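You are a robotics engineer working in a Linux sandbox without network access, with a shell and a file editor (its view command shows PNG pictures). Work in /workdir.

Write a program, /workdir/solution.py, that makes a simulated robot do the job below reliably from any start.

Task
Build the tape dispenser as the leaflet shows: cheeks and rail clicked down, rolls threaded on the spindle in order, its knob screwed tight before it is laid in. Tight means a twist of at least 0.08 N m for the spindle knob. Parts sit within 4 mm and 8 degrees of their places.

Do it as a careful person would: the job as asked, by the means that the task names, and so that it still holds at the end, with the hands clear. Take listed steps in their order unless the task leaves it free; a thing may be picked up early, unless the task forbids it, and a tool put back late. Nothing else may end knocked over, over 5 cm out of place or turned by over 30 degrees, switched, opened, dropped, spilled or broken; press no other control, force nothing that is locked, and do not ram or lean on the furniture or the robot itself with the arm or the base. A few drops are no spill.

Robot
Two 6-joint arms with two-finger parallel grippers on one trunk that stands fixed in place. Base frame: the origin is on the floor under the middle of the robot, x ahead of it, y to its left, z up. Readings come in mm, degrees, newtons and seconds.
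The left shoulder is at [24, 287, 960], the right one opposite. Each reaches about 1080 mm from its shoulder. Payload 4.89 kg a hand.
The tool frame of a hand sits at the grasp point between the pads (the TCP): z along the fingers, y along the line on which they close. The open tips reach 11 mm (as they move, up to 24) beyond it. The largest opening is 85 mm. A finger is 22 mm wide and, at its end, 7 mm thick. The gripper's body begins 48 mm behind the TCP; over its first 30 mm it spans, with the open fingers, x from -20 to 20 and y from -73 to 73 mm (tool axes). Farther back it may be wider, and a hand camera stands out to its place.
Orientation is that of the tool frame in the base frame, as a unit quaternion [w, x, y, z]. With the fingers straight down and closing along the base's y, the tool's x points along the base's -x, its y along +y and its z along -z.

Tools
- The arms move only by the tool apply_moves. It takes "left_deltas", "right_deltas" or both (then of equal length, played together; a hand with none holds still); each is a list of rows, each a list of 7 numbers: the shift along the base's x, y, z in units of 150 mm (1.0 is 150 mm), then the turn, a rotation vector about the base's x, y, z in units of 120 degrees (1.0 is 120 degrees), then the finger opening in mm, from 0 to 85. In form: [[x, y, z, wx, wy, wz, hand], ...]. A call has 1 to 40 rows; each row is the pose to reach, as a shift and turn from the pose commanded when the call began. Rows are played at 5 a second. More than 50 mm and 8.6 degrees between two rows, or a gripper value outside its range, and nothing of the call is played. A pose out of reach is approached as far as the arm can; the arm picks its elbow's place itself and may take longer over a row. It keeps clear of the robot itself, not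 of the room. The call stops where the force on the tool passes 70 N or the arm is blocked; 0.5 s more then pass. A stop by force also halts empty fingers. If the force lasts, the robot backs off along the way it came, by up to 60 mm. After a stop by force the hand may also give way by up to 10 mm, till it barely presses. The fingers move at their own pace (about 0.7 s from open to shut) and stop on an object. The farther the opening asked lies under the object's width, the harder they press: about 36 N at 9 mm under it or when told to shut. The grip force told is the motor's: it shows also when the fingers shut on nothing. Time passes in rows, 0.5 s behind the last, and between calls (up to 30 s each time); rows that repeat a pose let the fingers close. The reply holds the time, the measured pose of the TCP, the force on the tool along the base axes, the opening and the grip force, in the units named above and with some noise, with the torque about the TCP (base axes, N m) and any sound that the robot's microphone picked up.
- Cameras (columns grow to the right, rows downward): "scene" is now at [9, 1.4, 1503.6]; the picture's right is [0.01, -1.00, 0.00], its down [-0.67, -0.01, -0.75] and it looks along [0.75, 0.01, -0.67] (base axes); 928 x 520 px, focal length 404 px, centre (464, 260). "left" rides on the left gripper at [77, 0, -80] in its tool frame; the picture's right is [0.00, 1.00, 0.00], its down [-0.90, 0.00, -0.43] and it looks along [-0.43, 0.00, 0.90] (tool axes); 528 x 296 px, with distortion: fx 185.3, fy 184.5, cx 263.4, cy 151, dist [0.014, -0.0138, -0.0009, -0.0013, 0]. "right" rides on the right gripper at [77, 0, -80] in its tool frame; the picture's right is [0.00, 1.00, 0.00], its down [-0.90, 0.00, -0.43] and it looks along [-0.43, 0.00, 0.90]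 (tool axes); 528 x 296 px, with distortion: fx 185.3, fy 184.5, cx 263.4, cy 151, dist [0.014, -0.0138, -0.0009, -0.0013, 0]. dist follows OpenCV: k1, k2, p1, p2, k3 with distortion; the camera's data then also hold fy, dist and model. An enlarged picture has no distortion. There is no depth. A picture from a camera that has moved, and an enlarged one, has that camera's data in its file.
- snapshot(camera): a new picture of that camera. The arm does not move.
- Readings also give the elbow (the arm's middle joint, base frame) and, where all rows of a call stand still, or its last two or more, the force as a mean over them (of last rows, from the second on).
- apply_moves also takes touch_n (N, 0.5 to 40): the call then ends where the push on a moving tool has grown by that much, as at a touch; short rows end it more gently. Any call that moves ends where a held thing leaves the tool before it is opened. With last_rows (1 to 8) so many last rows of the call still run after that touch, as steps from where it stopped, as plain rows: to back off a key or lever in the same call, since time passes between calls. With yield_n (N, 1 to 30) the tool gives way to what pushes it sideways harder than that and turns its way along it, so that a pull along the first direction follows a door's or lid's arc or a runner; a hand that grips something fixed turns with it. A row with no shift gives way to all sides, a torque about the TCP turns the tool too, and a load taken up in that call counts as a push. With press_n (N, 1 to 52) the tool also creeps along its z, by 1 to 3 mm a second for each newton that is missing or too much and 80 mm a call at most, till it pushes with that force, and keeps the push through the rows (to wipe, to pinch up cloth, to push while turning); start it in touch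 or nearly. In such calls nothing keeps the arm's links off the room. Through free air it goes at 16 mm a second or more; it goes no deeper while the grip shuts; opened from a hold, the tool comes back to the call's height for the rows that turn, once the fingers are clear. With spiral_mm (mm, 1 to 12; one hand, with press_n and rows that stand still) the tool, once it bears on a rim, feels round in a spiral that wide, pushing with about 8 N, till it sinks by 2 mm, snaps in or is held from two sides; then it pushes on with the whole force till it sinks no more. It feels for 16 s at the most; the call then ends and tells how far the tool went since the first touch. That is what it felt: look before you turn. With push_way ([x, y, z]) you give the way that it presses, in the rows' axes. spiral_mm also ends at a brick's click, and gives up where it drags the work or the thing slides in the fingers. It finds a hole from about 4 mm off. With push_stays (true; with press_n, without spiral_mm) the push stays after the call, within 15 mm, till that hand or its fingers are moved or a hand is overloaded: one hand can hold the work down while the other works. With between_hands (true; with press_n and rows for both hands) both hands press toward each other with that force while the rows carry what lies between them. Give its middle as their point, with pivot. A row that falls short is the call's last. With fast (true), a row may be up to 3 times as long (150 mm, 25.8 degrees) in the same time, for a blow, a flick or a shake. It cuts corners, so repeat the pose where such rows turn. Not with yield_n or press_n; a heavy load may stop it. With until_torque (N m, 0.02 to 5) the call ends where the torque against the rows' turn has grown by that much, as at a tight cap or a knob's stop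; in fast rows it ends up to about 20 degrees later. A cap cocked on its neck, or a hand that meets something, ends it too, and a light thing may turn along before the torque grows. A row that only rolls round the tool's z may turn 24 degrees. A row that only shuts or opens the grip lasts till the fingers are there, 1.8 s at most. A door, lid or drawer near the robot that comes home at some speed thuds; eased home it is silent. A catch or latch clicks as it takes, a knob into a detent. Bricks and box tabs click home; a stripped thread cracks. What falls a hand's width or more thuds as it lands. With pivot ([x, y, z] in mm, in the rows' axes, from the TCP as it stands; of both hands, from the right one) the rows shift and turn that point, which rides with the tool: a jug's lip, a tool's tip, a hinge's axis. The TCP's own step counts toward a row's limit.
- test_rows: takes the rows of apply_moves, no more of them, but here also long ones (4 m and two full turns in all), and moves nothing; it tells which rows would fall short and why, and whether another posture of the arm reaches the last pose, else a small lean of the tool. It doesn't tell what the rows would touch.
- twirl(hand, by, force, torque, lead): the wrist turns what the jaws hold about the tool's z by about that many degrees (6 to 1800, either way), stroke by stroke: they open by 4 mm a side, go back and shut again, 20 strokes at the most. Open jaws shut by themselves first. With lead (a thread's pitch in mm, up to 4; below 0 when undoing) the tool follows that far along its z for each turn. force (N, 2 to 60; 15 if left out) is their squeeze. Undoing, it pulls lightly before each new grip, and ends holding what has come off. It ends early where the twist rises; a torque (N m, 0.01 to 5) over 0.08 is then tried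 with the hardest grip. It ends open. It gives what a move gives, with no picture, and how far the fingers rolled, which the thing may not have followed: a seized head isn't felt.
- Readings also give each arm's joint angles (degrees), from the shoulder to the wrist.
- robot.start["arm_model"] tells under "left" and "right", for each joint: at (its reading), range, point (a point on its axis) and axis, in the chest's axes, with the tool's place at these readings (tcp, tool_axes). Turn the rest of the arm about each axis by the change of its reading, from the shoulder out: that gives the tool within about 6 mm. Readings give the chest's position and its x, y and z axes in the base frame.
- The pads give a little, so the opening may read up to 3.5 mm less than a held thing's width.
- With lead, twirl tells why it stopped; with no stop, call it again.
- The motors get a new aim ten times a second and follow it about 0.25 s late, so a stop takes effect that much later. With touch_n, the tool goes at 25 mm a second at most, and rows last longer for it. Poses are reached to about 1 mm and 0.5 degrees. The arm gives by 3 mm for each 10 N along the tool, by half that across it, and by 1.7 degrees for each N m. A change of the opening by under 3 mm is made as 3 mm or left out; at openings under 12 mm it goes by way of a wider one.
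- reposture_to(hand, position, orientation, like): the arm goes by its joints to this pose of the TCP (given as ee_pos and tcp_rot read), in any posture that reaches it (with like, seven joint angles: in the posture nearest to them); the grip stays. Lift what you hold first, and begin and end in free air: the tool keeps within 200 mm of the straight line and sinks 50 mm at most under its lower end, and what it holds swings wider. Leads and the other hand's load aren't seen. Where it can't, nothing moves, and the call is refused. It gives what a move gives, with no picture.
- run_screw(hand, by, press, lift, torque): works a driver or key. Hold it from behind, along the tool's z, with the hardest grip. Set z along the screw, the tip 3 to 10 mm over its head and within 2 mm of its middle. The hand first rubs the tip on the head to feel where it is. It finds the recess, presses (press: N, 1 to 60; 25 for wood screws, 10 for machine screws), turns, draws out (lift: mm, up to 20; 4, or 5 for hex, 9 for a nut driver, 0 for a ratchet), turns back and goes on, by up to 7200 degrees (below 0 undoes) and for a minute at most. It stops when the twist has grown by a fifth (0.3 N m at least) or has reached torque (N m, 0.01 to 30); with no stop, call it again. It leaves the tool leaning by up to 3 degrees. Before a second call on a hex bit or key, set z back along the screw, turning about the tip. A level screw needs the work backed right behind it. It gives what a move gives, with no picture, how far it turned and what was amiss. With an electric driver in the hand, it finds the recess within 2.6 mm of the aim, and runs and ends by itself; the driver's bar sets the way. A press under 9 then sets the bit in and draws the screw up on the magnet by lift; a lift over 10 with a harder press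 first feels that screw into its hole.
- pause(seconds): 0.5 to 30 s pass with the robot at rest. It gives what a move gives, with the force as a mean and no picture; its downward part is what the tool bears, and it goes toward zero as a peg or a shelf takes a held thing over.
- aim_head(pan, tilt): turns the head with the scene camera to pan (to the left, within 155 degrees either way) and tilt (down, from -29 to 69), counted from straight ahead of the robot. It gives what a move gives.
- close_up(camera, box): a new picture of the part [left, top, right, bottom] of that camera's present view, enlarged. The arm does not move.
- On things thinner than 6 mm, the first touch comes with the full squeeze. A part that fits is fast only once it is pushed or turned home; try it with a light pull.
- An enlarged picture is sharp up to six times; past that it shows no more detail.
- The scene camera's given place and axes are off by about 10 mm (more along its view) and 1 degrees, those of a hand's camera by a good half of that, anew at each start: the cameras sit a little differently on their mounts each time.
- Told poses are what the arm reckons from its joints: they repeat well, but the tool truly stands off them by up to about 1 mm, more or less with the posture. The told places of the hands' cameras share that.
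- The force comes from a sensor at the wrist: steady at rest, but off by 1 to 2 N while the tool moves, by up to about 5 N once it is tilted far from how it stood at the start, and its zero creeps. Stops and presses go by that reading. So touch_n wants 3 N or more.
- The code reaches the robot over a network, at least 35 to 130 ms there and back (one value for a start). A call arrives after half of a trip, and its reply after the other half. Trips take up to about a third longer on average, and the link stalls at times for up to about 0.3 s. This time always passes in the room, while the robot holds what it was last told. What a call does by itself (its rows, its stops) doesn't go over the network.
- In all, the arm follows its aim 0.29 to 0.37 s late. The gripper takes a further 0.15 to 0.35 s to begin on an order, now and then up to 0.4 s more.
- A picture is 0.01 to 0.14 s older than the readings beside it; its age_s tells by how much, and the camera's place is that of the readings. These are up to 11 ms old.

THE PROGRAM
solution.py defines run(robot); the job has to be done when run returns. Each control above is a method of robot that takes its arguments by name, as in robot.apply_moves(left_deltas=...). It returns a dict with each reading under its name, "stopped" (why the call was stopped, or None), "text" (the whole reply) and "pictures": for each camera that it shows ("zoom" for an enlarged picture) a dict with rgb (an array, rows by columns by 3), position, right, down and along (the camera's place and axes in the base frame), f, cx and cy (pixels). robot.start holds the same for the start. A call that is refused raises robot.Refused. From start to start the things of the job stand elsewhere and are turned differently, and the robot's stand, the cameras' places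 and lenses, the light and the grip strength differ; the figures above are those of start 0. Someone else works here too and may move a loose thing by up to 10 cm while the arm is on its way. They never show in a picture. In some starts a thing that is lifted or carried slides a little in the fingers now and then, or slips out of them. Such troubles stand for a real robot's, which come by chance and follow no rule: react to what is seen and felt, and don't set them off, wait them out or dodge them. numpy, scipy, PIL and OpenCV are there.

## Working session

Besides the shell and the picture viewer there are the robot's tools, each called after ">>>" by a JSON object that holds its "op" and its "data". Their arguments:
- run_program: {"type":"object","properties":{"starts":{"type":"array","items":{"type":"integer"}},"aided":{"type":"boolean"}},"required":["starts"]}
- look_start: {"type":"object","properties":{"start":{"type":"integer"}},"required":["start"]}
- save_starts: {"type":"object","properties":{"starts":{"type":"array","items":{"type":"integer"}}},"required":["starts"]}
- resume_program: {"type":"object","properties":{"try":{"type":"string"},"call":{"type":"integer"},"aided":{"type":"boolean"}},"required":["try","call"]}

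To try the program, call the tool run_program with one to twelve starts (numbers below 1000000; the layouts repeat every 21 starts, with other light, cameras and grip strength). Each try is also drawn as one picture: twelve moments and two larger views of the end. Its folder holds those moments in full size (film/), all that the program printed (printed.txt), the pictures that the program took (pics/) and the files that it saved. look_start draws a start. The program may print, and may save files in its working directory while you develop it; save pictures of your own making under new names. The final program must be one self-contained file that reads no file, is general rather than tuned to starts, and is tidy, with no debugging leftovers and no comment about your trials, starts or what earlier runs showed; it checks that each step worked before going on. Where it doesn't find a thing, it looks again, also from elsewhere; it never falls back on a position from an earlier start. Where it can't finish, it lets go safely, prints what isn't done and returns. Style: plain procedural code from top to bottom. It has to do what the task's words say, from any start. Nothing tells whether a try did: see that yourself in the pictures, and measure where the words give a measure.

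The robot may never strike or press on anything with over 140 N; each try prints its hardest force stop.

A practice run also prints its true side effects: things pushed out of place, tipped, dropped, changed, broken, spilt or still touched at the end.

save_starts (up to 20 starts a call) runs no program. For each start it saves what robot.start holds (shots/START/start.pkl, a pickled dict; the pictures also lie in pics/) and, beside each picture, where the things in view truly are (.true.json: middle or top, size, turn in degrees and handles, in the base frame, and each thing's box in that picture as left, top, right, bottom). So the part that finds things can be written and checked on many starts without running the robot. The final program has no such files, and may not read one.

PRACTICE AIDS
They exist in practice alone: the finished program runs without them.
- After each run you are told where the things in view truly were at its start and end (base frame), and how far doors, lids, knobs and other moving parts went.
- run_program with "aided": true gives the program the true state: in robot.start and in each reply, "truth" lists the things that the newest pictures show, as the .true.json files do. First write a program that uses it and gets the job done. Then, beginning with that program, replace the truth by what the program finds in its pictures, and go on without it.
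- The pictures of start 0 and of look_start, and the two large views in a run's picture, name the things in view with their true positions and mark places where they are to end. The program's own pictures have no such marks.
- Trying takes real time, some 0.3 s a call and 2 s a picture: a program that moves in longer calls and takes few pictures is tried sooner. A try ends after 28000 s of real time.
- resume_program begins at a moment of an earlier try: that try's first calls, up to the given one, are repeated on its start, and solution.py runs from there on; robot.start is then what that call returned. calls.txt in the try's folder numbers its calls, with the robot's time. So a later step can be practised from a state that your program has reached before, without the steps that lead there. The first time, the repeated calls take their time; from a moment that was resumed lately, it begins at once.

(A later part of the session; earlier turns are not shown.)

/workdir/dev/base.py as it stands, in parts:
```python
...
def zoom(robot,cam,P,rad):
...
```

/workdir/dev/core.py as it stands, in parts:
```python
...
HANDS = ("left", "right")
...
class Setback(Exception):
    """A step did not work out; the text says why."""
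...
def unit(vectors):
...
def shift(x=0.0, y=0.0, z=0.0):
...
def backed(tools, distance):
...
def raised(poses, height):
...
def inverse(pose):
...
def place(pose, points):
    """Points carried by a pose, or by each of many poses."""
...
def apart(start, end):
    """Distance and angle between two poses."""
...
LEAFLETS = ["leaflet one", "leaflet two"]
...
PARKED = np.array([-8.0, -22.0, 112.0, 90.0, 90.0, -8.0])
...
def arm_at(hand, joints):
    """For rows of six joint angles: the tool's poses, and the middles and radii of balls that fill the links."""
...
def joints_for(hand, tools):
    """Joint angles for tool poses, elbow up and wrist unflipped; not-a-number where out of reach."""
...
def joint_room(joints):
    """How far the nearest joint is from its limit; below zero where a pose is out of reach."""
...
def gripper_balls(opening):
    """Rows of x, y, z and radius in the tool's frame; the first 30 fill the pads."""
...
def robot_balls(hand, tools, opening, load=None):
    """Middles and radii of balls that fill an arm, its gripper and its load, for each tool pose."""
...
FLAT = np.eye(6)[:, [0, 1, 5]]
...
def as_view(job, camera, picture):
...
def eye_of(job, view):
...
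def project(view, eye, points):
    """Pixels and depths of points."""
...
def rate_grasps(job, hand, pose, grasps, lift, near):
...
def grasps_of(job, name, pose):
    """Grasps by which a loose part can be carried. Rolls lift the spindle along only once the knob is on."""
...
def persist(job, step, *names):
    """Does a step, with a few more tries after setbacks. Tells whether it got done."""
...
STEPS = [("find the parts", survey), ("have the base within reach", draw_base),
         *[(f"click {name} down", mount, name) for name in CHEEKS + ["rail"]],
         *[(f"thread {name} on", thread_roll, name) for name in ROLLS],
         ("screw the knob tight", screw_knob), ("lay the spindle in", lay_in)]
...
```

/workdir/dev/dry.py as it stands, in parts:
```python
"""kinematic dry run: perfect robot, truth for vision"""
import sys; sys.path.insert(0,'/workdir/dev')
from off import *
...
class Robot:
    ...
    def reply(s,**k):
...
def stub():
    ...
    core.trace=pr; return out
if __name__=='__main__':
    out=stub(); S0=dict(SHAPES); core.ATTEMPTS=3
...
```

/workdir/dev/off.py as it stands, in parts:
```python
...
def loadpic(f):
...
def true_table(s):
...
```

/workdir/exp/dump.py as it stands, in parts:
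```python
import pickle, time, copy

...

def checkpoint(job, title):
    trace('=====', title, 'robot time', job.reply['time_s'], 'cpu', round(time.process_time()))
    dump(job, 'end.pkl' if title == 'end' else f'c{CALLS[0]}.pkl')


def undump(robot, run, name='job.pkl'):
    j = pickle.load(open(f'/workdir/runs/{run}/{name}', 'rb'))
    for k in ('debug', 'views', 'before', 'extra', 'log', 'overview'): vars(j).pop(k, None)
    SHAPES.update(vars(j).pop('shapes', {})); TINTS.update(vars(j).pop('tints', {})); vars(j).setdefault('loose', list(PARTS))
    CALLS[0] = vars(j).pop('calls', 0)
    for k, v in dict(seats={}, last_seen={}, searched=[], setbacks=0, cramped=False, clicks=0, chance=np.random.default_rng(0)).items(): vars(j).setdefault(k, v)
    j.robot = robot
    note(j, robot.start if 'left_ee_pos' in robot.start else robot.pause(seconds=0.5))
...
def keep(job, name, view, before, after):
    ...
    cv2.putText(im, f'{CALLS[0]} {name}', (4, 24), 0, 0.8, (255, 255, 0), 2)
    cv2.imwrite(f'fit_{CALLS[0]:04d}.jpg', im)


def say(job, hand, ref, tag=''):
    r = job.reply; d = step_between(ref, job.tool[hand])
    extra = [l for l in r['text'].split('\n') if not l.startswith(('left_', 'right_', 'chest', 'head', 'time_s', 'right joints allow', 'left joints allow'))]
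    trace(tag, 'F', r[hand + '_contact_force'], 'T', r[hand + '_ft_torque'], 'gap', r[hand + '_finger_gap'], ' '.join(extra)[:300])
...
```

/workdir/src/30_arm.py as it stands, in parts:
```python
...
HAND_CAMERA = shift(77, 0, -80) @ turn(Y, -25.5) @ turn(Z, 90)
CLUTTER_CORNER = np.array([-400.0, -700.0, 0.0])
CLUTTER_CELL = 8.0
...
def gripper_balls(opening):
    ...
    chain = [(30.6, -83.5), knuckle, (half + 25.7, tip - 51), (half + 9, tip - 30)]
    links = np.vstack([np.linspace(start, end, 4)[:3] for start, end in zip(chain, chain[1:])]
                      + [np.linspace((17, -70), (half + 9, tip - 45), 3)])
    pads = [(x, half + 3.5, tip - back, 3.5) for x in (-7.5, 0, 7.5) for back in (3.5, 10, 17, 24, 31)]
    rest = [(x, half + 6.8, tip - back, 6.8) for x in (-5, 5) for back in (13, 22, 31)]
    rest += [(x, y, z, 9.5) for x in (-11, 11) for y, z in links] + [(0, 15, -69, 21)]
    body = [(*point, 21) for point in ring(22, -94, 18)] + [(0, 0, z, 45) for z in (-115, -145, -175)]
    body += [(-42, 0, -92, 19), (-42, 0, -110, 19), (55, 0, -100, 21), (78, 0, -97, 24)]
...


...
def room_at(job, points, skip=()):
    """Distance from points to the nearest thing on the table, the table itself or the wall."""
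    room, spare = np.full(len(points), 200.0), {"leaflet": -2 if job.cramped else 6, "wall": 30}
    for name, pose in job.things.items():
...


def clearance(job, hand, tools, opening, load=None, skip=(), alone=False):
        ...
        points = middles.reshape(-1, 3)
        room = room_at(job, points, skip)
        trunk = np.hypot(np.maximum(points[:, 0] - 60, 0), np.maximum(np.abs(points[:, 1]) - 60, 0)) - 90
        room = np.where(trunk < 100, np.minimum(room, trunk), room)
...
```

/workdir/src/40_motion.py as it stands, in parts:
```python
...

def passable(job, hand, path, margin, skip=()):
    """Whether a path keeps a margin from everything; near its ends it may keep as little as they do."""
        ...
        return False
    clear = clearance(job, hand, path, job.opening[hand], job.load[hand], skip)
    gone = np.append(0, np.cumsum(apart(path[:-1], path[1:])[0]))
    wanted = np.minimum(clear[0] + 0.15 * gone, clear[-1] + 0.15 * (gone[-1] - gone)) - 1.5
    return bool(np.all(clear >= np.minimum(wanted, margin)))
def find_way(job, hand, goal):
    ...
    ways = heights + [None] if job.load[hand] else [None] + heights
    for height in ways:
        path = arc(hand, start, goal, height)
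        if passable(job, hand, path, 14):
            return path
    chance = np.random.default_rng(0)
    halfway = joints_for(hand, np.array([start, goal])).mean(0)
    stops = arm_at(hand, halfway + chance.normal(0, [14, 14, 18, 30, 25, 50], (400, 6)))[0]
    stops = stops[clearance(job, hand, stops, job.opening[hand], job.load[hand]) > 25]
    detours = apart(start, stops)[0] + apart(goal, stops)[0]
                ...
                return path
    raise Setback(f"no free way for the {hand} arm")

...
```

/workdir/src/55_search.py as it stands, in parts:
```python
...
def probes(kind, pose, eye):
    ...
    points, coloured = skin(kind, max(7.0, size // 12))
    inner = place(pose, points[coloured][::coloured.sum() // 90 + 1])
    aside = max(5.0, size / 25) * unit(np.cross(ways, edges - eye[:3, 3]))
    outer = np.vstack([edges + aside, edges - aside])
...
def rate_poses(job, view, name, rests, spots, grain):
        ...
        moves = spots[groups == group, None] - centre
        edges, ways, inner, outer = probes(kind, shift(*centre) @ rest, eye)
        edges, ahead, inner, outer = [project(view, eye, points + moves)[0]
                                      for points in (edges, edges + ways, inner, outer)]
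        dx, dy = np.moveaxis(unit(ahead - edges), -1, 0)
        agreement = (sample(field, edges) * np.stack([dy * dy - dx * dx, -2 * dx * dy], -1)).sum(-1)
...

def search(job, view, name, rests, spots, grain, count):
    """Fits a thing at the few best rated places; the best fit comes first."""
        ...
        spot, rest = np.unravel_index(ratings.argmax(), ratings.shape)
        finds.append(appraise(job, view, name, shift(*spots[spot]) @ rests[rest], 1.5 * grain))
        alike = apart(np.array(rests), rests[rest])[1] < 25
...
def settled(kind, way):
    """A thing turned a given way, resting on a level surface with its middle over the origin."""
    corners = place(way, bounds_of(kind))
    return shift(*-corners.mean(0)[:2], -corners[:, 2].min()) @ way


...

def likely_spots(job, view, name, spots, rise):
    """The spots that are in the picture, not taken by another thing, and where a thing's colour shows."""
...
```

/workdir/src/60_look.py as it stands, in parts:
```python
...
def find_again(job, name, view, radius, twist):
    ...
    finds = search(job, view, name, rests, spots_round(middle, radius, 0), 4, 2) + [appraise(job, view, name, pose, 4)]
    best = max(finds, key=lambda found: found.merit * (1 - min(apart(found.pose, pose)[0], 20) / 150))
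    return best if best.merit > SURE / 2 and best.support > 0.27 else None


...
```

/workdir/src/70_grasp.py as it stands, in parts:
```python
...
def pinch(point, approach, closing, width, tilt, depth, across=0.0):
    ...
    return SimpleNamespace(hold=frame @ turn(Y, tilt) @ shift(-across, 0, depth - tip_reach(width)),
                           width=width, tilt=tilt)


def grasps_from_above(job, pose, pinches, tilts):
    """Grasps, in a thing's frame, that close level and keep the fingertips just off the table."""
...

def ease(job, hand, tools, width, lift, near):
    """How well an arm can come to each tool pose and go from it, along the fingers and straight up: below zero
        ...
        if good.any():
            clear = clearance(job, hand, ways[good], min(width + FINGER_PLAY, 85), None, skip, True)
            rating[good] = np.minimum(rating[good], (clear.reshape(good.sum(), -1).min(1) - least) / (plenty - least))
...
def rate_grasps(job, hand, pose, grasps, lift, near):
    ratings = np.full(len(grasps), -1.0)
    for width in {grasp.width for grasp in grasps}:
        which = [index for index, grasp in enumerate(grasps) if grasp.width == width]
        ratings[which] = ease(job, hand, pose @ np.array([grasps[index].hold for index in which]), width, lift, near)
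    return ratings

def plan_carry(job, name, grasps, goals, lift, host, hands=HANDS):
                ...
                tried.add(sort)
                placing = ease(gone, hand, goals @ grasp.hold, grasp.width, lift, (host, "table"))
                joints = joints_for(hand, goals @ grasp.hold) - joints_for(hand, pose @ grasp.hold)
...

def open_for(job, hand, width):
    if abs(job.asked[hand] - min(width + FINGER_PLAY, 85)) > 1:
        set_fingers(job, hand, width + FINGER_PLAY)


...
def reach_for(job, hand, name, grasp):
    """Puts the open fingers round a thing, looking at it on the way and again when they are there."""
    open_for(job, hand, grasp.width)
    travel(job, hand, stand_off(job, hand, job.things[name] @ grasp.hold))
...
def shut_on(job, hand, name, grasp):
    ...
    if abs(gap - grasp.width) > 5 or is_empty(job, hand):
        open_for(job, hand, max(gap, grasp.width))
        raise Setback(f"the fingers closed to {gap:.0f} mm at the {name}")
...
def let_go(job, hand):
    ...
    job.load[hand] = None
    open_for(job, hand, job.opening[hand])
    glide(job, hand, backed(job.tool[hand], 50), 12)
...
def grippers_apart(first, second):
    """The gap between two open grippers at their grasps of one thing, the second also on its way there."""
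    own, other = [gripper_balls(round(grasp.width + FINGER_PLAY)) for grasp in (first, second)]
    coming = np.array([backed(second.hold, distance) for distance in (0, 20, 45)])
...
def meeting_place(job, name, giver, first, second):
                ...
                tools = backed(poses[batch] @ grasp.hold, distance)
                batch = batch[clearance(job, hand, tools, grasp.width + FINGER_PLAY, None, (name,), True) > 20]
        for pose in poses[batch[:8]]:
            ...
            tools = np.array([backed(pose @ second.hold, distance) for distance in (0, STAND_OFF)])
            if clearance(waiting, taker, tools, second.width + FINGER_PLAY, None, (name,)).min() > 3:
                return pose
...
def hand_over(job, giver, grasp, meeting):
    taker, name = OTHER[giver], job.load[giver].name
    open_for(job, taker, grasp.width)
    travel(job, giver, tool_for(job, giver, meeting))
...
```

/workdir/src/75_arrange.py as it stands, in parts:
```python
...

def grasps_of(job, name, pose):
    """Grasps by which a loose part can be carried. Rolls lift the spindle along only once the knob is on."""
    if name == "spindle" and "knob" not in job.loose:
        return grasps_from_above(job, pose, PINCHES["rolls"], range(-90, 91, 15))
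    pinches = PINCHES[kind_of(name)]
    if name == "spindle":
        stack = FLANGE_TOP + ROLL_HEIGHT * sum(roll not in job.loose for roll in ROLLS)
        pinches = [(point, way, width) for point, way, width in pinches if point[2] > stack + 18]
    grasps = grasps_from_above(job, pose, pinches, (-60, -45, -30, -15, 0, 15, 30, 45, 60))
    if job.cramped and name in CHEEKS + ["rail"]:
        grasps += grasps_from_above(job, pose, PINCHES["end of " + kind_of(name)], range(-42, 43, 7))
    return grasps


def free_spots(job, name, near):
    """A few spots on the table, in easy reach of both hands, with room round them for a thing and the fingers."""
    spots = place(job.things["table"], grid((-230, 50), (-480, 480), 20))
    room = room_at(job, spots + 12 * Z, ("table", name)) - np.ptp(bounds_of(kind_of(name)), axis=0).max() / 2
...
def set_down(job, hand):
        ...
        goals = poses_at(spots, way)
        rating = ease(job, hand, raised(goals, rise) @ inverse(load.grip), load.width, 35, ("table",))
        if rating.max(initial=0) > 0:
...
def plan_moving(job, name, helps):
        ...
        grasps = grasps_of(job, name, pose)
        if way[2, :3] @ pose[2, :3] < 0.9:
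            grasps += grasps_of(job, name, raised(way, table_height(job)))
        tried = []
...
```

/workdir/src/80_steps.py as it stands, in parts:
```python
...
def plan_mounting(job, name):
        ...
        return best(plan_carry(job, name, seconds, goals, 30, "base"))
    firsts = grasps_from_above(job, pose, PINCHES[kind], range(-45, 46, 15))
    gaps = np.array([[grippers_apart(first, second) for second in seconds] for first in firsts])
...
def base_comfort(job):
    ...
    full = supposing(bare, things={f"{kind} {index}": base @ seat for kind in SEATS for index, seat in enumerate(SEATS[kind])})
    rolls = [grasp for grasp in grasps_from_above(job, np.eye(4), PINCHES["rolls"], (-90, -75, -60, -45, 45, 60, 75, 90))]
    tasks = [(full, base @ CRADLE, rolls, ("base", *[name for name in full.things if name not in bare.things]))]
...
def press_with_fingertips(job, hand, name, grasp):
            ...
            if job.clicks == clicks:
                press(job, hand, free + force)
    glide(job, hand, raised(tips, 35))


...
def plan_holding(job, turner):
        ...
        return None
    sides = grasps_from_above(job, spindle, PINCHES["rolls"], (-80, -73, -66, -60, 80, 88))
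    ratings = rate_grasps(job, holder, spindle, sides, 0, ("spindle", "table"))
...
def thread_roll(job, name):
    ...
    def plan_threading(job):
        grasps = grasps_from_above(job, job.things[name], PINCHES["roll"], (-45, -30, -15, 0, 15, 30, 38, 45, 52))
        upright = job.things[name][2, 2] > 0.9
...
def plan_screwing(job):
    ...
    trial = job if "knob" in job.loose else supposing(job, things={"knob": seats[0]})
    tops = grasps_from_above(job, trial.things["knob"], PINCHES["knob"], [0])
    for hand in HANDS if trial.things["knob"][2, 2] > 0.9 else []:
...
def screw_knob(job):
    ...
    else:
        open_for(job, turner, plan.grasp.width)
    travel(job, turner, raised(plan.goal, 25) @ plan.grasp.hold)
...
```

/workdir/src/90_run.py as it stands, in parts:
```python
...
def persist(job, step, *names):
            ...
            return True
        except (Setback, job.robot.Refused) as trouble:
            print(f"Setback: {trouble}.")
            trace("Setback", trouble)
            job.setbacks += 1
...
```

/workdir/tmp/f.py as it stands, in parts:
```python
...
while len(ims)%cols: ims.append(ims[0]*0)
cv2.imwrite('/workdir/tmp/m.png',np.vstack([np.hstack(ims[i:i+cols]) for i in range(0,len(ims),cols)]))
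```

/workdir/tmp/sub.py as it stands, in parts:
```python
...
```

```bash
cd /workdir && cat > dev/replay.py <<'EOF'
"""replay.py RUN CKPT [nsteps]: kinematic replay from a checkpoint"""
import sys; sys.path.insert(0,'/workdir/dev'); sys.path.insert(0,'/workdir/tmp')
from dry import *
from h5 import why
def load(run,ck):
    job=loadjob(run,ck if ck.endswith('.pkl') else f'c{ck}.pkl'); job.searched=[]; job.robot=Robot(job); job.flip=0
    note(job,job.robot.reply()); return job
def todo(job):
    return [s for s in core.STEPS[2:] if s[1] is core.lay_in or (s[2] if len(s)>2 else 'knob') in job.loose]
def loud():
    fw=core.find_way
    def f(job,hand,goal):
        try: return fw(job,hand,goal)
        except Setback:
            for T in (job.tool[hand],goal): print(np.round(T[:3,3]),np.round(T[:3,2],2),np.round(joints_for(hand,T)),why(job,hand,T,job.opening[hand],(),job.load[hand]))
            import traceback; print([x.name for x in traceback.extract_stack()]); raise
    core.find_way=f
if __name__=='__main__':
    out=stub(); loud(); job=load(sys.argv[1],sys.argv[2]); core.ATTEMPTS=2
    for title,step,*names in todo(job)[:int(sys.argv[3]) if len(sys.argv)>3 else 99]:
        if not core.persist(job,step,*names): print('FAILED',title); break
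    print(' | '.join(out))
EOF
export OMP_NUM_THREADS=1; python dev/replay.py 028_start13 256 1; cat > tmp/h7.py <<'EOF'
import sys; sys.path.insert(0,'/workdir/dev')
from replay import *
job=load('028_start2','66'); job.cramped=True; n='cheek two'; pose=job.things[n]
for k in ['table',*LEAFLETS,n]: print(k,np.round(job.things[k][:3,3]),round(yaw_of(job.things[k]),1))
g=grasps_of(job,n,pose); h='left'
r=rate_grasps(job,h,pose,g,30,(n,'table','base'))
for i in np.argsort(-r)[:12:2]:
    T=pose@g[i].hold
    print(h,round(r[i],2),g[i].tilt,g[i].width,np.round(g[i].hold[:3,3]),round(joint_room(joints_for(h,T))[0]),[why(job,h,t,g[i].width+18,(n,'table')) for t in (T,backed(T,25),backed(T,50),raised(T,30))])
for i in np.argsort(-r)[:200]:
    if abs(g[i].tilt) in(28,21,35) and g[i].hold[0,3]>20: T=pose@g[i].hold; print(round(r[i],2),g[i].tilt,np.round(g[i].hold[:3,3]),round(joint_room(joints_for(h,T))[0]),[why(job,h,t,g[i].width+18,(n,'table')) for t in (T,backed(T,50))])
EOF
python tmp/h7.py
```

```text
teal R -45 0.88
table [919. 246. 740.] -0.0
leaflet one [997. 560. 740.] -0.8
leaflet two [993.   9. 740.] 0.2
cheek two [1038.  236.  747.] 172.0
left -0.01 -15 52 [16. 17. 26.] 1 [{'leaflet two': (-10, 74)}, {'leaflet two': (-3, 61)}, {'leaflet two': (5, 15)}, {'leaflet two': (-4, 62)}]
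left -0.15 21 52 [28. 18. 26.] -3 [{'leaflet two': (-3, 56)}, {'leaflet two': (4, 10)}, {}, {'leaflet two': (0, 33)}]
left -0.15 21 52 [23. 18. 26.] -3 [{'leaflet two': (-7, 56)}, {'leaflet two': (1, 33)}, {}, {'leaflet two': (-3, 33)}]
left -0.16 28 52 [29. 17. 26.] -3 [{'leaflet two': (-2, 34)}, {'leaflet two': (6, 10)}, {}, {'leaflet two': (1, 33)}]
left -0.16 30 52 [18. 17. 26.] -3 [{'leaflet two': (-8, 56), 'clutter': (8, 121)}, {'leaflet two': (0, 33)}, {}, {'leaflet two': (-4, 33)}]
left -0.17 35 52 [25. 17. 26.] -3 [{'leaflet two': (-2, 34), 'clutter': (-12, 121)}, {'leaflet two': (5, 10), 'clutter': (8, 120)}, {}, {'leaflet two': (-2, 33)}]
-0.15 21 [28. 18. 26.] -3 [{'leaflet two': (-3, 56)}, {}]
-0.15 21 [23. 18. 26.] -3 [{'leaflet two': (-7, 56)}, {}]
-0.16 28 [29. 17. 26.] -3 [{'leaflet two': (-2, 34)}, {}]
-0.16 28 [24. 17. 26.] -3 [{'leaflet two': (-4, 56)}, {}]
-0.17 35 [30. 17. 26.] -3 [{'leaflet two': (-1, 34), 'clutter': (-12, 121)}, {}]
-0.17 35 [25. 17. 26.] -3 [{'leaflet two': (-2, 34), 'clutter': (-12, 121)}, {}]
-0.38 -28 [29. 17. 26.] 31 [{'leaflet two': (-2, 62)}, {}]
-0.42 -21 [28. 18. 26.] 22 [{'leaflet two': (-3, 75)}, {}]
-0.48 -28 [24. 17. 26.] 30 [{'leaflet two': (-4, 75)}, {}]
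-0.78 -21 [23. 18. 26.] 20 [{'leaflet two': (-7, 75)}, {}]
-1.37 -35 [30. 17. 26.] 38 [{'leaflet two': (-1, 62), 'clutter': (-12, 121)}, {}]
-1.37 -35 [25. 17. 26.] 36 [{'leaflet two': (-2, 62), 'clutter': (-12, 121)}, {}]
-4.95 21 [20. 18. 26.] -99 [{'leaflet two': (-8, 102)}, {'leaflet two': (-10, 70)}]
```

```bash
cd /workdir && ls runs/028_start2/pics | tail -8; python - <<'EOF'
import sys; sys.path.insert(0,'/workdir/dev')
from off import *
job=loadjob('028_start2','c66.pkl'); job.load={h:None for h in HANDS}
fs=sorted(glob.glob('runs/028_start2/pics/*zoom.png'))[-3:]
ims=[drawall(job,as_view(job,'scene',loadpic(f))) for f in fs[1:]]
mont(ims,1,1200)
EOF
```

```text
099_zoom.json
099_zoom.png
102_zoom.json
102_zoom.png
103_zoom.json
103_zoom.png
104_zoom.json
104_zoom.png
```

View /workdir/tmp/m.png

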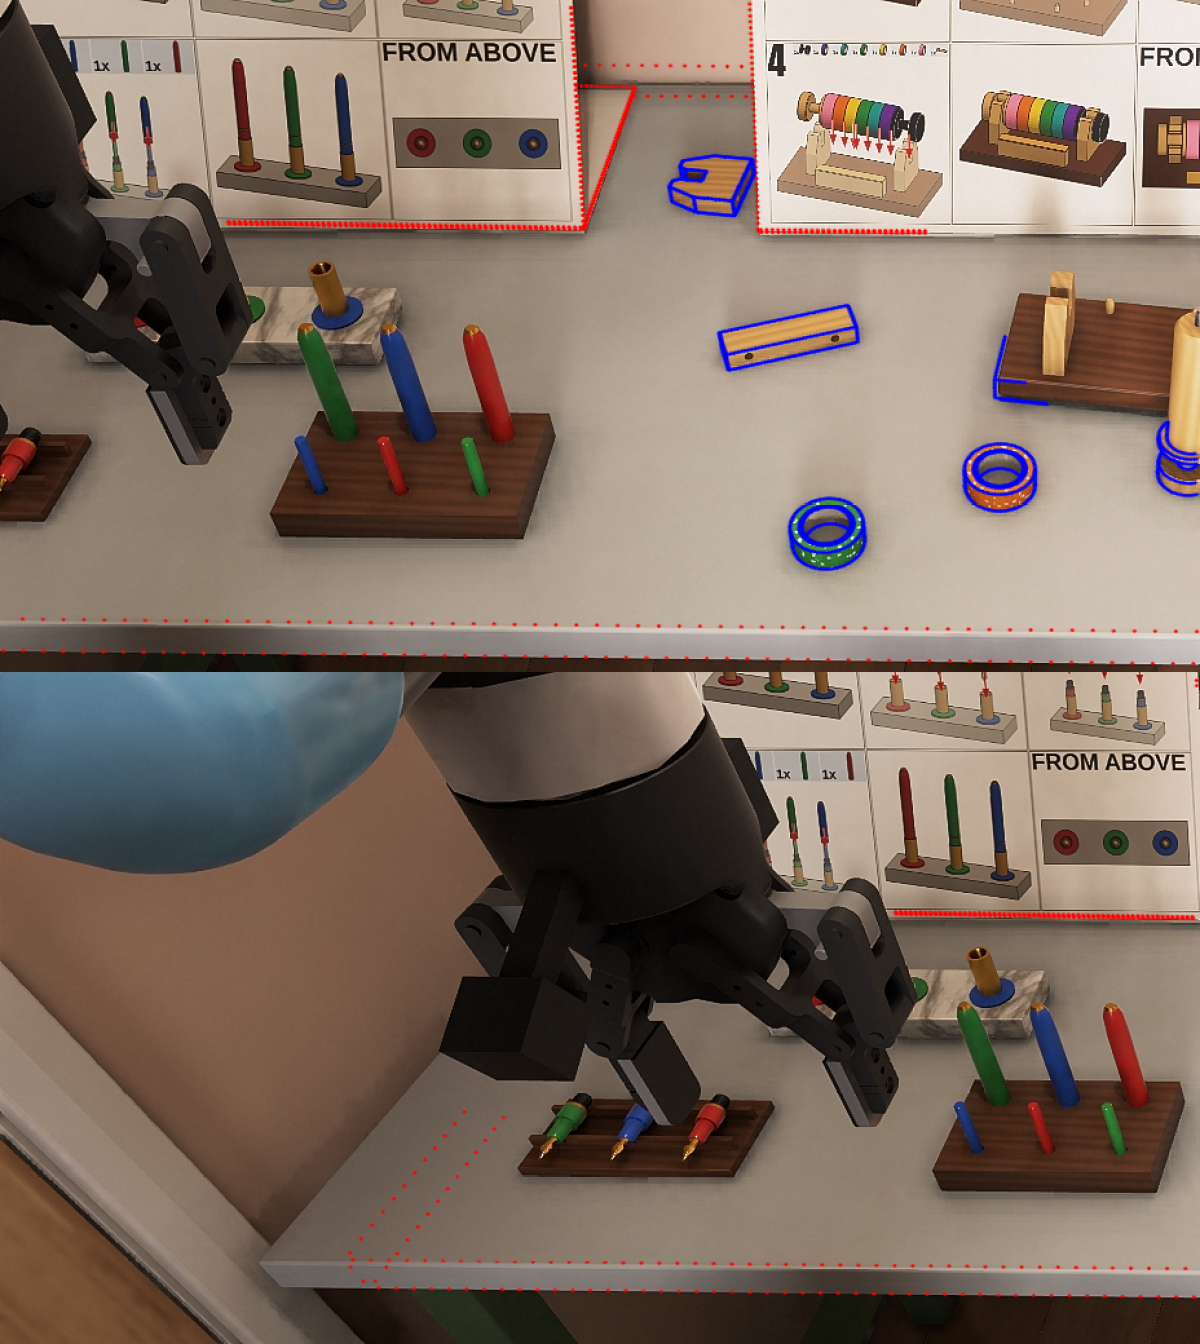

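```bash
cd /workdir && export OMP_NUM_THREADS=1 && python - <<'EOF'
import sys; sys.path.insert(0,'/workdir/dev')
from off import *
for T in arm_at('left', [PARKED, PARKED + [-28, 8, -6, 2, 0, -28]])[0]:
    m,r=robot_balls('left',T,85); print(np.round(T[:3,3]), (m[0,:,1]+r).max(), (m[0,:,2]-r).min())
for run,s in (('028_start0',0),('028_start1',1),('028_start2',2),('028_start12',12),('028_start13',13),('028_start17',17),('027_start19',19)):
    f=sorted(glob.glob(f'runs/{run}/c2[67].pkl'))[0].split('/')[-1]; j=loadjob(run,f); T=j.things['table']
    try: tt=true_table(s)
    except Exception: tt=T
    print(s,np.round(place(inverse(tt),T[:3,3])),[np.round(place(inverse(tt),j.things[n][:3,3]))[:2] for n in LEAFLETS], np.round(T[:3,3]))
import lay
ys=[]
for s in range(20):
    try:
        t=true_things(s); tt=true_table(s); P=np.array([place(inverse(tt),T[:3,3]) for T in t.values()]); B=np.array([T[:3,3] for T in t.values()])
        print(s,np.round(tt[:2,3]),np.round(P.min(0)[:2]),np.round(P.max(0)[:2]),np.round(B[:,1].min()),np.round(B[:,1].max()))
    except Exception as e: print(s,'-')
EOF
```

```text
[ 408.  334. 1112.] 521.2524330780132 885.0
[ 453.  540. 1117.] 655.9725111226669 885.0
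0 [-9.  2. -0.] [array([ 70., 255.]), array([  71., -252.])] [966. 312. 740.]
1 [-10.   1.  -1.] [array([ 68., 254.]), array([  71., -295.])] [915. 211. 739.]
2 [ -6. -64.  -0.] [array([ 72., 250.]), array([  68., -301.])] [919. 246. 740.]
12 [-8.  0. -2.] [array([ 75., 254.]), array([  52., -286.])] [917. 360. 738.]
13 [-13.  -1.  -0.] [array([ 67., 251.]), array([  44., -285.])] [863. 210. 740.]
17 [-8.  1. -1.] [array([  49., -257.]), array([ 70., 252.])] [967. 261. 739.]
19 [-10.   1.  -1.] [array([ 65., 251.]), array([ 184., -266.])] [937. 139. 739.]
0 [975. 310.] [-245. -590.] [-7.  4.] -280.0 314.0
1 [925. 210.] [-256. -581.] [150. -77.] -371.0 133.0
2 [925. 310.] [-253. -553.] [111. -54.] -243.0 256.0
3 [944. 131.] [-261. -569.] [ 76. -49.] -306.0 280.0
4 [925. 410.] [-231. -564.] [-16. -25.] -154.0 385.0
5 [925. 310.] [-229. -568.] [ 93. -44.] -258.0 266.0
6 [873. 202.] [-236. -532.] [ 23. -20.] -182.0 190.0
7 [925. 210.] [-220. -562.] [ 54. -21.] -352.0 189.0
8 [925. 210.] [-244. -561.] [ 1. 18.] -351.0 228.0
9 [925. 360.] [-251. -543.] [ -6. -57.] -183.0 303.0
10 [925. 310.] [-231. -558.] [ 43. -14.] -248.0 296.0
11 [925. 260.] [-243. -551.] [ 11. -52.] -291.0 208.0
12 [925. 360.] [-250. -574.] [146. -33.] -214.0 327.0
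13 [873. 202.] [-248. -570.] [ 65. -80.] -228.0 244.0
14 [925. 360.] [-229. -550.] [ -7. -40.] -190.0 320.0
15 [925. 360.] [-242. -545.] [ 20. -16.] -185.0 344.0
16 [925. 410.] [-251. -577.] [ 18. -62.] -167.0 348.0
17 [975. 260.] [-255. -551.] [-20. -69.] -291.0 191.0
18 [873. 273.] [-229. -553.] [131.   4.] -211.0 312.0
19 [944. 131.] [-236. -528.] [ -15. -147.] -225.0 177.0
```

```bash
cd /workdir && cat > tmp/ed.py <<'EOF'
import sys,re; sys.path.insert(0,'/workdir/tmp')
from sub import *
# ---- arm
sub('src/30_arm.py','CLUTTER_CORNER =','WORKING_WIDTH = 760.0\nCLUTTER_CORNER =')
sub('src/30_arm.py','        room = room_at(job, points, skip)\n','        room = np.minimum(room_at(job, points, skip), WORKING_WIDTH - np.abs(points[:, 1]))\n')
sub('src/30_arm.py','{"leaflet": -2 if job.cramped else 6','{"leaflet": -4 if job.cramped else 6')
# ---- motion
sub('src/40_motion.py','def passable(job, hand, path, margin, skip=()):','def passable(job, hand, path, margin, rise=0.15):')
sub('src/40_motion.py','job.opening[hand], job.load[hand], skip)','job.opening[hand], job.load[hand])')
sub('src/40_motion.py','clear[0] + 0.15 * gone, clear[-1] + 0.15 * (gone[-1] - gone)','clear[0] + rise * gone, clear[-1] + rise * (gone[-1] - gone)')
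sub('src/40_motion.py','''    for height in ways:
        path = arc(hand, start, goal, height)
        if passable(job, hand, path, 14):
            return path
''','''    direct = [arc(hand, start, goal, height) for height in ways]
    for path in direct:
        if passable(job, hand, path, 14):
            return path
''')
sub('src/40_motion.py','''    raise Setback(f"no free way''','''    for path in direct:
        if passable(job, hand, path, 6, 0.03):
            return path
    raise Setback(f"no free way''')
# ---- search
sub('src/55_search.py','''    inner = place(pose, points[coloured][::coloured.sum() // 90 + 1])
''','''    inner = place(pose, np.random.default_rng(0).permutation(points[coloured])[:120])
''')
sub('src/55_search.py','''        edges, ways, inner, outer = probes(kind, shift(*centre) @ rest, eye)
''','''        edges, ways, inner, outer = probes(kind, shift(*centre) @ rest, eye)
        if min(len(edges), len(inner), len(outer)) == 0:
            continue
''')
sub('src/55_search.py','def search(job, view, name, rests, spots, grain, count):','def search(job, view, name, rests, spots, grain, count, freedom=FLAT):')
sub('src/55_search.py','@ rests[rest], 1.5 * grain))','@ rests[rest], 1.5 * grain, freedom))')
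sub('src/55_search.py','''    corners = place(way, bounds_of(kind))
    return shift(*-corners.mean(0)[:2], -corners[:, 2].min()) @ way
''','''    return shift(*-place(way, middle_of(kind))[:2], -lowest_of(kind, way)) @ way
''')
sub('src/55_search.py','def likely_spots(','''def askew_poses(kind):
    """Poses all round, for a thing that has come to rest on or against another one."""
    turns = Rotation.random(300 if SHAPES[kind][0].round else 1500, 0).as_rotvec(degrees=True)
    return [settled(kind, way) for way in map(turn, turns) if kind != "roll" or way[2, 2] > 0]


def likely_spots(''')
open('/workdir/src/20_shapes.py','a').write('''def lowest_of(kind, pose):
    return place(pose, skin(kind, 5.0)[0])[:, 2].min()
''')
# ---- look
sub('src/60_look.py','''    best = max(finds, key=lambda found: found.merit * (1 - min(apart(found.pose, pose)[0], 20) / 150))
    return best if best.merit > SURE / 2 and best.support > 0.27 else None
''','''    best = max(finds, key=lambda found: (found.merit + found.support / 4) * (1 - apart(found.pose, pose)[0] / 150))
    trace("again", name, view.camera, round(best.support, 2), round(best.merit, 2))
    return best if best.support > 0.4 or best.support > 0.27 and best.merit > SURE / 2 else None
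''')
# ---- grasp
sub('src/70_grasp.py','''                           width=width, tilt=tilt)''','''                           width=width, opening=min(width + FINGER_PLAY, 85), tilt=tilt)''')
sub('src/70_grasp.py','def ease(job, hand, tools, width, lift, near):','def ease(job, hand, tools, opening, lift, near):')
sub('src/70_grasp.py','ways[good], min(width + FINGER_PLAY, 85), None','ways[good], opening, None')
sub('src/70_grasp.py','''    for width in {grasp.width for grasp in grasps}:
        which = [index for index, grasp in enumerate(grasps) if grasp.width == width]
        ratings[which] = ease(job, hand, pose @ np.array([grasps[index].hold for index in which]), width, lift, near)
''','''    for opening in {grasp.opening for grasp in grasps}:
        which = [index for index, grasp in enumerate(grasps) if grasp.opening == opening]
        ratings[which] = ease(job, hand, pose @ np.array([grasps[index].hold for index in which]), opening, lift, near)
''')
sub('src/70_grasp.py','goals @ grasp.hold, grasp.width, lift','goals @ grasp.hold, grasp.width + FINGER_PLAY, lift')
sub('src/75_arrange.py','inverse(load.grip), load.width, 35','inverse(load.grip), load.width + FINGER_PLAY, 35')
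sub('src/70_grasp.py','''def open_for(job, hand, width):
    if abs(job.asked[hand] - min(width + FINGER_PLAY, 85)) > 1:
        set_fingers(job, hand, width + FINGER_PLAY)
''','''def open_to(job, hand, opening):
    if abs(job.asked[hand] - min(opening, 85)) > 1:
        set_fingers(job, hand, opening)
''')
sub('src/70_grasp.py','open_for(job, hand, grasp.width)','open_to(job, hand, grasp.opening)')
sub('src/70_grasp.py','open_for(job, taker, grasp.width)','open_to(job, taker, grasp.opening)')
sub('src/70_grasp.py','open_for(job, hand, max(gap, grasp.width))','open_to(job, hand, max(gap + 10, grasp.opening))')
sub('src/70_grasp.py','open_for(job, hand, job.opening[hand])','open_to(job, hand, job.opening[hand] + FINGER_PLAY)')
sub('src/90_run.py','open_for(job, hand, job.opening[hand])','open_to(job, hand, job.opening[hand] + FINGER_PLAY)')
sub('src/80_steps.py','open_for(job, turner, plan.grasp.width)','open_to(job, turner, plan.grasp.opening)')
sub('src/70_grasp.py','round(grasp.width + FINGER_PLAY)','round(grasp.opening)')
sub('src/70_grasp.py','tools, grasp.width + FINGER_PLAY, None','tools, grasp.opening, None')
sub('src/70_grasp.py','tools, second.width + FINGER_PLAY, None','tools, second.opening, None')
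cut('src/70_grasp.py','def grasps_from_above','def ease(','''def grasps_from_above(kind, pose, pinches, tilts):
    """Grasps, in a thing's frame, that keep the fingertips just off the level on which it rests.
    They close level, unless the thing lies askew."""
    down, floor, grasps = -pose[2, :3], lowest_of(kind, pose), []
    for (point, way, width), sign, tilt in product(pinches, (1, -1), tilts):
        slant = abs(way @ down)
        if slant < (0.13 if np.abs(down).max() > 0.99 or SHAPES[kind][0].round else 0.7):
            rise = place(pose, point)[2] - floor - slant * (width / 2 + 12)
            across = -tilt / 7.5 if rise < 18 else 0.0
            spare = rise - 1.5 - (11 - abs(across)) * abs(np.sin(np.radians(tilt)))
            depth = np.clip(spare / max(np.cos(np.radians(tilt)), 0.1), 3, 10)
            grasps.append(pinch(point, unit(down - (down @ way) * way), sign * way, width, tilt, depth, across))
    return grasps


''')
cut('src/75_arrange.py','def grasps_of','def free_spots','''def grasps_of(job, name, pose):
    """Grasps by which a loose part can be carried. Rolls lift the spindle along only once the knob is on."""
    kind = kind_of(name)
    if name == "spindle" and "knob" not in job.loose:
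        return grasps_from_above(kind, pose, PINCHES["rolls"], range(-90, 91, 15))
    pinches = PINCHES[kind]
    if name == "spindle":
        stack = FLANGE_TOP + ROLL_HEIGHT * sum(roll not in job.loose for roll in ROLLS)
        pinches = [(point, way, width) for point, way, width in pinches if point[2] > stack + 18]
    grasps = grasps_from_above(kind, pose, pinches, range(-60, 61, 15))
    if job.cramped:
        narrow = grasps_from_above(kind, pose, pinches + PINCHES.get("end of " + kind, []), range(-42, 43, 7))
        grasps += [SimpleNamespace(**dict(vars(grasp), opening=grasp.width + 7)) for grasp in narrow]
    return grasps


''')
sub('src/75_arrange.py','''        if way[2, :3] @ pose[2, :3] < 0.9:
            grasps += grasps_of(job, name, raised(way, table_height(job)))''','''        if way[2, :3] @ pose[2, :3] < 0.99:
            grasps += grasps_of(job, name, way)''')
sub('src/80_steps.py','grasps_from_above(job, pose, PINCHES[kind]','grasps_from_above(kind, pose, PINCHES[kind]')
sub('src/80_steps.py','[grasp for grasp in grasps_from_above(job, np.eye(4), PINCHES["rolls"], (-90, -75, -60, -45, 45, 60, 75, 90))]','grasps_from_above("spindle", STANDING, PINCHES["rolls"], (-90, -75, -60, -45, 45, 60, 75, 90))')
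sub('src/80_steps.py','grasps_from_above(job, spindle, PINCHES','grasps_from_above("spindle", spindle, PINCHES')
sub('src/80_steps.py','grasps_from_above(job, job.things[name], PINCHES["roll"]','grasps_from_above("roll", job.things[name], PINCHES["roll"]')
sub('src/80_steps.py','grasps_from_above(job, trial.things["knob"]','grasps_from_above("knob", trial.things["knob"]')
sub('src/80_steps.py','''                press(job, hand, free + force)
    glide(job, hand, raised(tips, 35))''','''                press(job, hand, free + force)
        bear(job, hand, free)
    glide(job, hand, raised(tips, 35))''')
sub('src/90_run.py','''        except (Setback, job.robot.Refused) as trouble:
            print(f"Setback: {trouble}.")
            trace("Setback", trouble)''','''        except Exception as trouble:
            print(f"Setback: {trouble}.")
            checkpoint(job, trouble)''')
sub('exp/dump.py','''def checkpoint(job, title):
''','''def checkpoint(job, title):
    if isinstance(title, Exception):
        import traceback
        frames = traceback.extract_tb(title.__traceback__)
        trace('Setback', title, '<', ' '.join(f.name for f in frames[1:]))
        if not isinstance(title, Setback): trace('BUG', traceback.format_exc()); print('BUG', repr(title))
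        tb = title.__traceback__
        while tb.tb_next: tb = tb.tb_next
        job.extra = {k: v for k, v in tb.tb_frame.f_locals.items() if isinstance(v, (str, np.ndarray)) and np.size(v) < 100}
        dump(job, f's{CALLS[0]}.pkl'); del job.extra
        return
''')
sub('exp/dump.py','''    cv2.imwrite(f'fit_{CALLS[0]:04d}.jpg', im)
''','''    cv2.imwrite(f'fit_{CALLS[0]:04d}.jpg', im)
    v = SimpleNamespace(**dict(vars(view), maps={}, rgb=view.rgb.astype(np.uint8)))
    job.extra = dict(view=v, name=name, before=before, after=after, by=sys._getframe(1).f_code.co_name)
    clutter, job.clutter = job.clutter, None
    dump(job, f'v{CALLS[0]:04d}.pkl'); del job.extra; job.clutter = clutter
''')
sub('exp/dump.py','import pickle, time, copy','import pickle, time, copy, sys')
EOF
python tmp/ed.py && tail -12 src/20_shapes.py && python build.py exp/dump.py && export OMP_NUM_THREADS=1 && python dev/replay.py 028_start2 66 1; grep -n "open_for\|FINGER_PLAY" src/*.py
```

```text
def bounds_of(kind):
    """The lowest and the highest corner of the box round a thing."""
    corners = np.vstack([place(solid.frame, list(product(*zip(solid.low, solid.high)))) for solid in SHAPES[kind]])
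    return np.array([corners.min(0), corners.max(0)])


def middle_of(kind):
    return bounds_of(kind).mean(0)


def lowest_of(kind, pose):
    return place(pose, skin(kind, 5.0)[0])[:, 2].min()
2206 lines
Setback: there is no way to handle the cheek two.
Setback: there is no way to handle the cheek two.
FAILED click cheek two down

src/70_grasp.py:3:FINGER_PLAY = 18.0
src/70_grasp.py:26:                           width=width, opening=min(width + FINGER_PLAY, 85), tilt=tilt)
src/70_grasp.py:77:                placing = ease(gone, hand, goals @ grasp.hold, grasp.width + FINGER_PLAY, lift, (host, "table"))
src/70_grasp.py:180:    open_to(job, hand, job.opening[hand] + FINGER_PLAY)
src/75_arrange.py:63:        rating = ease(job, hand, raised(goals, rise) @ inverse(load.grip), load.width + FINGER_PLAY, 35, ("table",))
src/90_run.py:14:        open_to(job, hand, job.opening[hand] + FINGER_PLAY)
```

```bash
cd /workdir && export OMP_NUM_THREADS=1 && cat > tmp/h7.py <<'EOF'
import sys; sys.path.insert(0,'/workdir/dev')
from replay import *
job=load('028_start2','66'); job.cramped=True; n='cheek two'; pose=job.things[n]
g=grasps_of(job,n,pose); h='left'
r=rate_grasps(job,h,pose,g,30,(n,'table','base'))
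k=0
for i in np.argsort(-r)[:200]:
    T=pose@g[i].hold
    if joint_room(joints_for(h,T))[0]>3 and k<8: k+=1; print(round(r[i],2),g[i].tilt,g[i].opening,np.round(g[i].hold[:3,3]),round(joint_room(joints_for(h,T))[0]),[why(job,h,t,g[i].opening,()) for t in (T,backed(T,25),raised(T,30))])
B=gripper_balls(59); print(B[[34,56,61,62,74,75]].round(1))
EOF
python tmp/h7.py
```

```text
-0.17 -28 59 [29. 17. 26.] 31 [{'table': (3, 10), 'leaflet two': (-2, 75), 'cheek two': (4, 20)}, {'leaflet two': (8, 61)}, {'leaflet two': (3, 61)}]
-0.44 -21 59 [28. 18. 26.] 22 [{'table': (4, 10), 'leaflet two': (-5, 75), 'cheek two': (4, 0)}, {'leaflet two': (6, 61)}, {'leaflet two': (3, 61)}]
-0.52 -28 59 [24. 17. 26.] 30 [{'table': (3, 10), 'leaflet two': (-6, 75), 'cheek two': (4, 20)}, {'leaflet two': (5, 61)}, {'leaflet two': (2, 61)}]
-0.66 -14 59 [26. 17. 26.] 7 [{'table': (4, 10), 'leaflet two': (-8, 75), 'cheek two': (4, 0)}, {'leaflet two': (4, 61)}, {'leaflet two': (3, 61)}]
-0.66 -30 70.0 [18. 17. 26.] 30 [{'table': (6, 10), 'leaflet two': (-8, 75), 'cheek two': (9, 20), 'clutter': (8, 121)}, {'leaflet two': (0, 61)}, {'leaflet two': (-4, 61)}]
-0.67 -28 59 [-14.  17.  26.] 11 [{'table': (3, 10), 'leaflet two': (-7, 72), 'cheek two': (3, 10)}, {'leaflet two': (-8, 74)}, {'leaflet two': (-8, 73)}]
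-0.67 -21 59 [23. 18. 26.] 20 [{'table': (4, 10), 'leaflet two': (-8, 75), 'cheek two': (4, 0)}, {'leaflet two': (4, 61)}, {'leaflet two': (2, 61)}]
-0.69 -28 59 [18. 17. 26.] 27 [{'table': (3, 10), 'leaflet two': (-8, 75), 'cheek two': (3, 5)}, {'leaflet two': (3, 61)}, {'leaflet two': (2, 62)}]
[[  5.   36.3  -2.7   6.8]
 [ 11.   44.1 -17.7   9.5]
 [ -5.  -36.3   6.3   6.8]
 [ -5.  -36.3  -2.7   6.8]
 [-11.  -49.6 -24.7   9.5]
 [-11.  -44.1 -17.7   9.5]]
```

```bash
cd /workdir && export OMP_NUM_THREADS=1 && cat > tmp/ed.py <<'EOF'
import sys,re; sys.path.insert(0,'/workdir/tmp')
from sub import *
cut('src/30_arm.py','    links = np.vstack([np.linspace(start, end, 4)','    pads = [','''    outer = np.vstack([np.linspace(start, end, 4)[:3] for start, end in zip(chain, chain[1:])])
    inner = np.linspace((17, -70), (half + 9, tip - 45), 3)
''')
sub('src/30_arm.py','''    rest += [(x, y, z, 9.5) for x in (-11, 11) for y, z in links] + [(0, 15, -69, 21)]
''','''    rest += [(x, y, z, 9.5) for x in (-6, 6) for y, z in outer] + [(x, y, z, 9.5) for x in (-11, 11) for y, z in inner]
    rest += [(0, 15, -69, 21)]
''')
sub('src/30_arm.py','"leaflet": -4 if','"leaflet": -6 if')
EOF
python tmp/ed.py; python build.py exp/dump.py; python tmp/h7.py | head -3; python - <<'EOF'
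import sys; sys.path.insert(0,'/workdir/dev')
from off import *
job=loadjob('028_start2','c66.pkl'); job.load={h:None for h in HANDS}
f=sorted(glob.glob('runs/028_start2/pics/*zoom.png'))[-1]; v=as_view(job,'scene',loadpic(f)); im=cv2.resize((v.rgb[:,:,::-1]*1.8).clip(0,255).astype(np.uint8),None,fx=2,fy=2)
B=gripper_balls(85); P=place(job.tool['left'],B[:,:3]); u,d=project(v,eye_of(job,v),P)
for a,b,r in zip(u,d,B[:,3]):
    if 6<r<10: cv2.circle(im,(int(a[0]*2),int(a[1]*2)),int(2*r*v.f/b),(0,255,0),1)
cv2.imwrite('tmp/m.png',im[150:850,550:1500])
EOF
```

```text
2207 lines
0.24 -28 59 [29. 17. 26.] 31 [{'table': (3, 10), 'leaflet two': (1, 75), 'cheek two': (4, 20)}, {'leaflet two': (8, 61)}, {'leaflet two': (3, 61)}]
-0.01 -21 59 [28. 18. 26.] 22 [{'table': (4, 10), 'leaflet two': (-2, 75), 'cheek two': (4, 0)}, {'leaflet two': (6, 61)}, {'leaflet two': (3, 61)}]
-0.13 -28 59 [24. 17. 26.] 30 [{'table': (3, 10), 'leaflet two': (-4, 75), 'cheek two': (4, 20)}, {'leaflet two': (5, 61)}, {'leaflet two': (2, 61)}]
```

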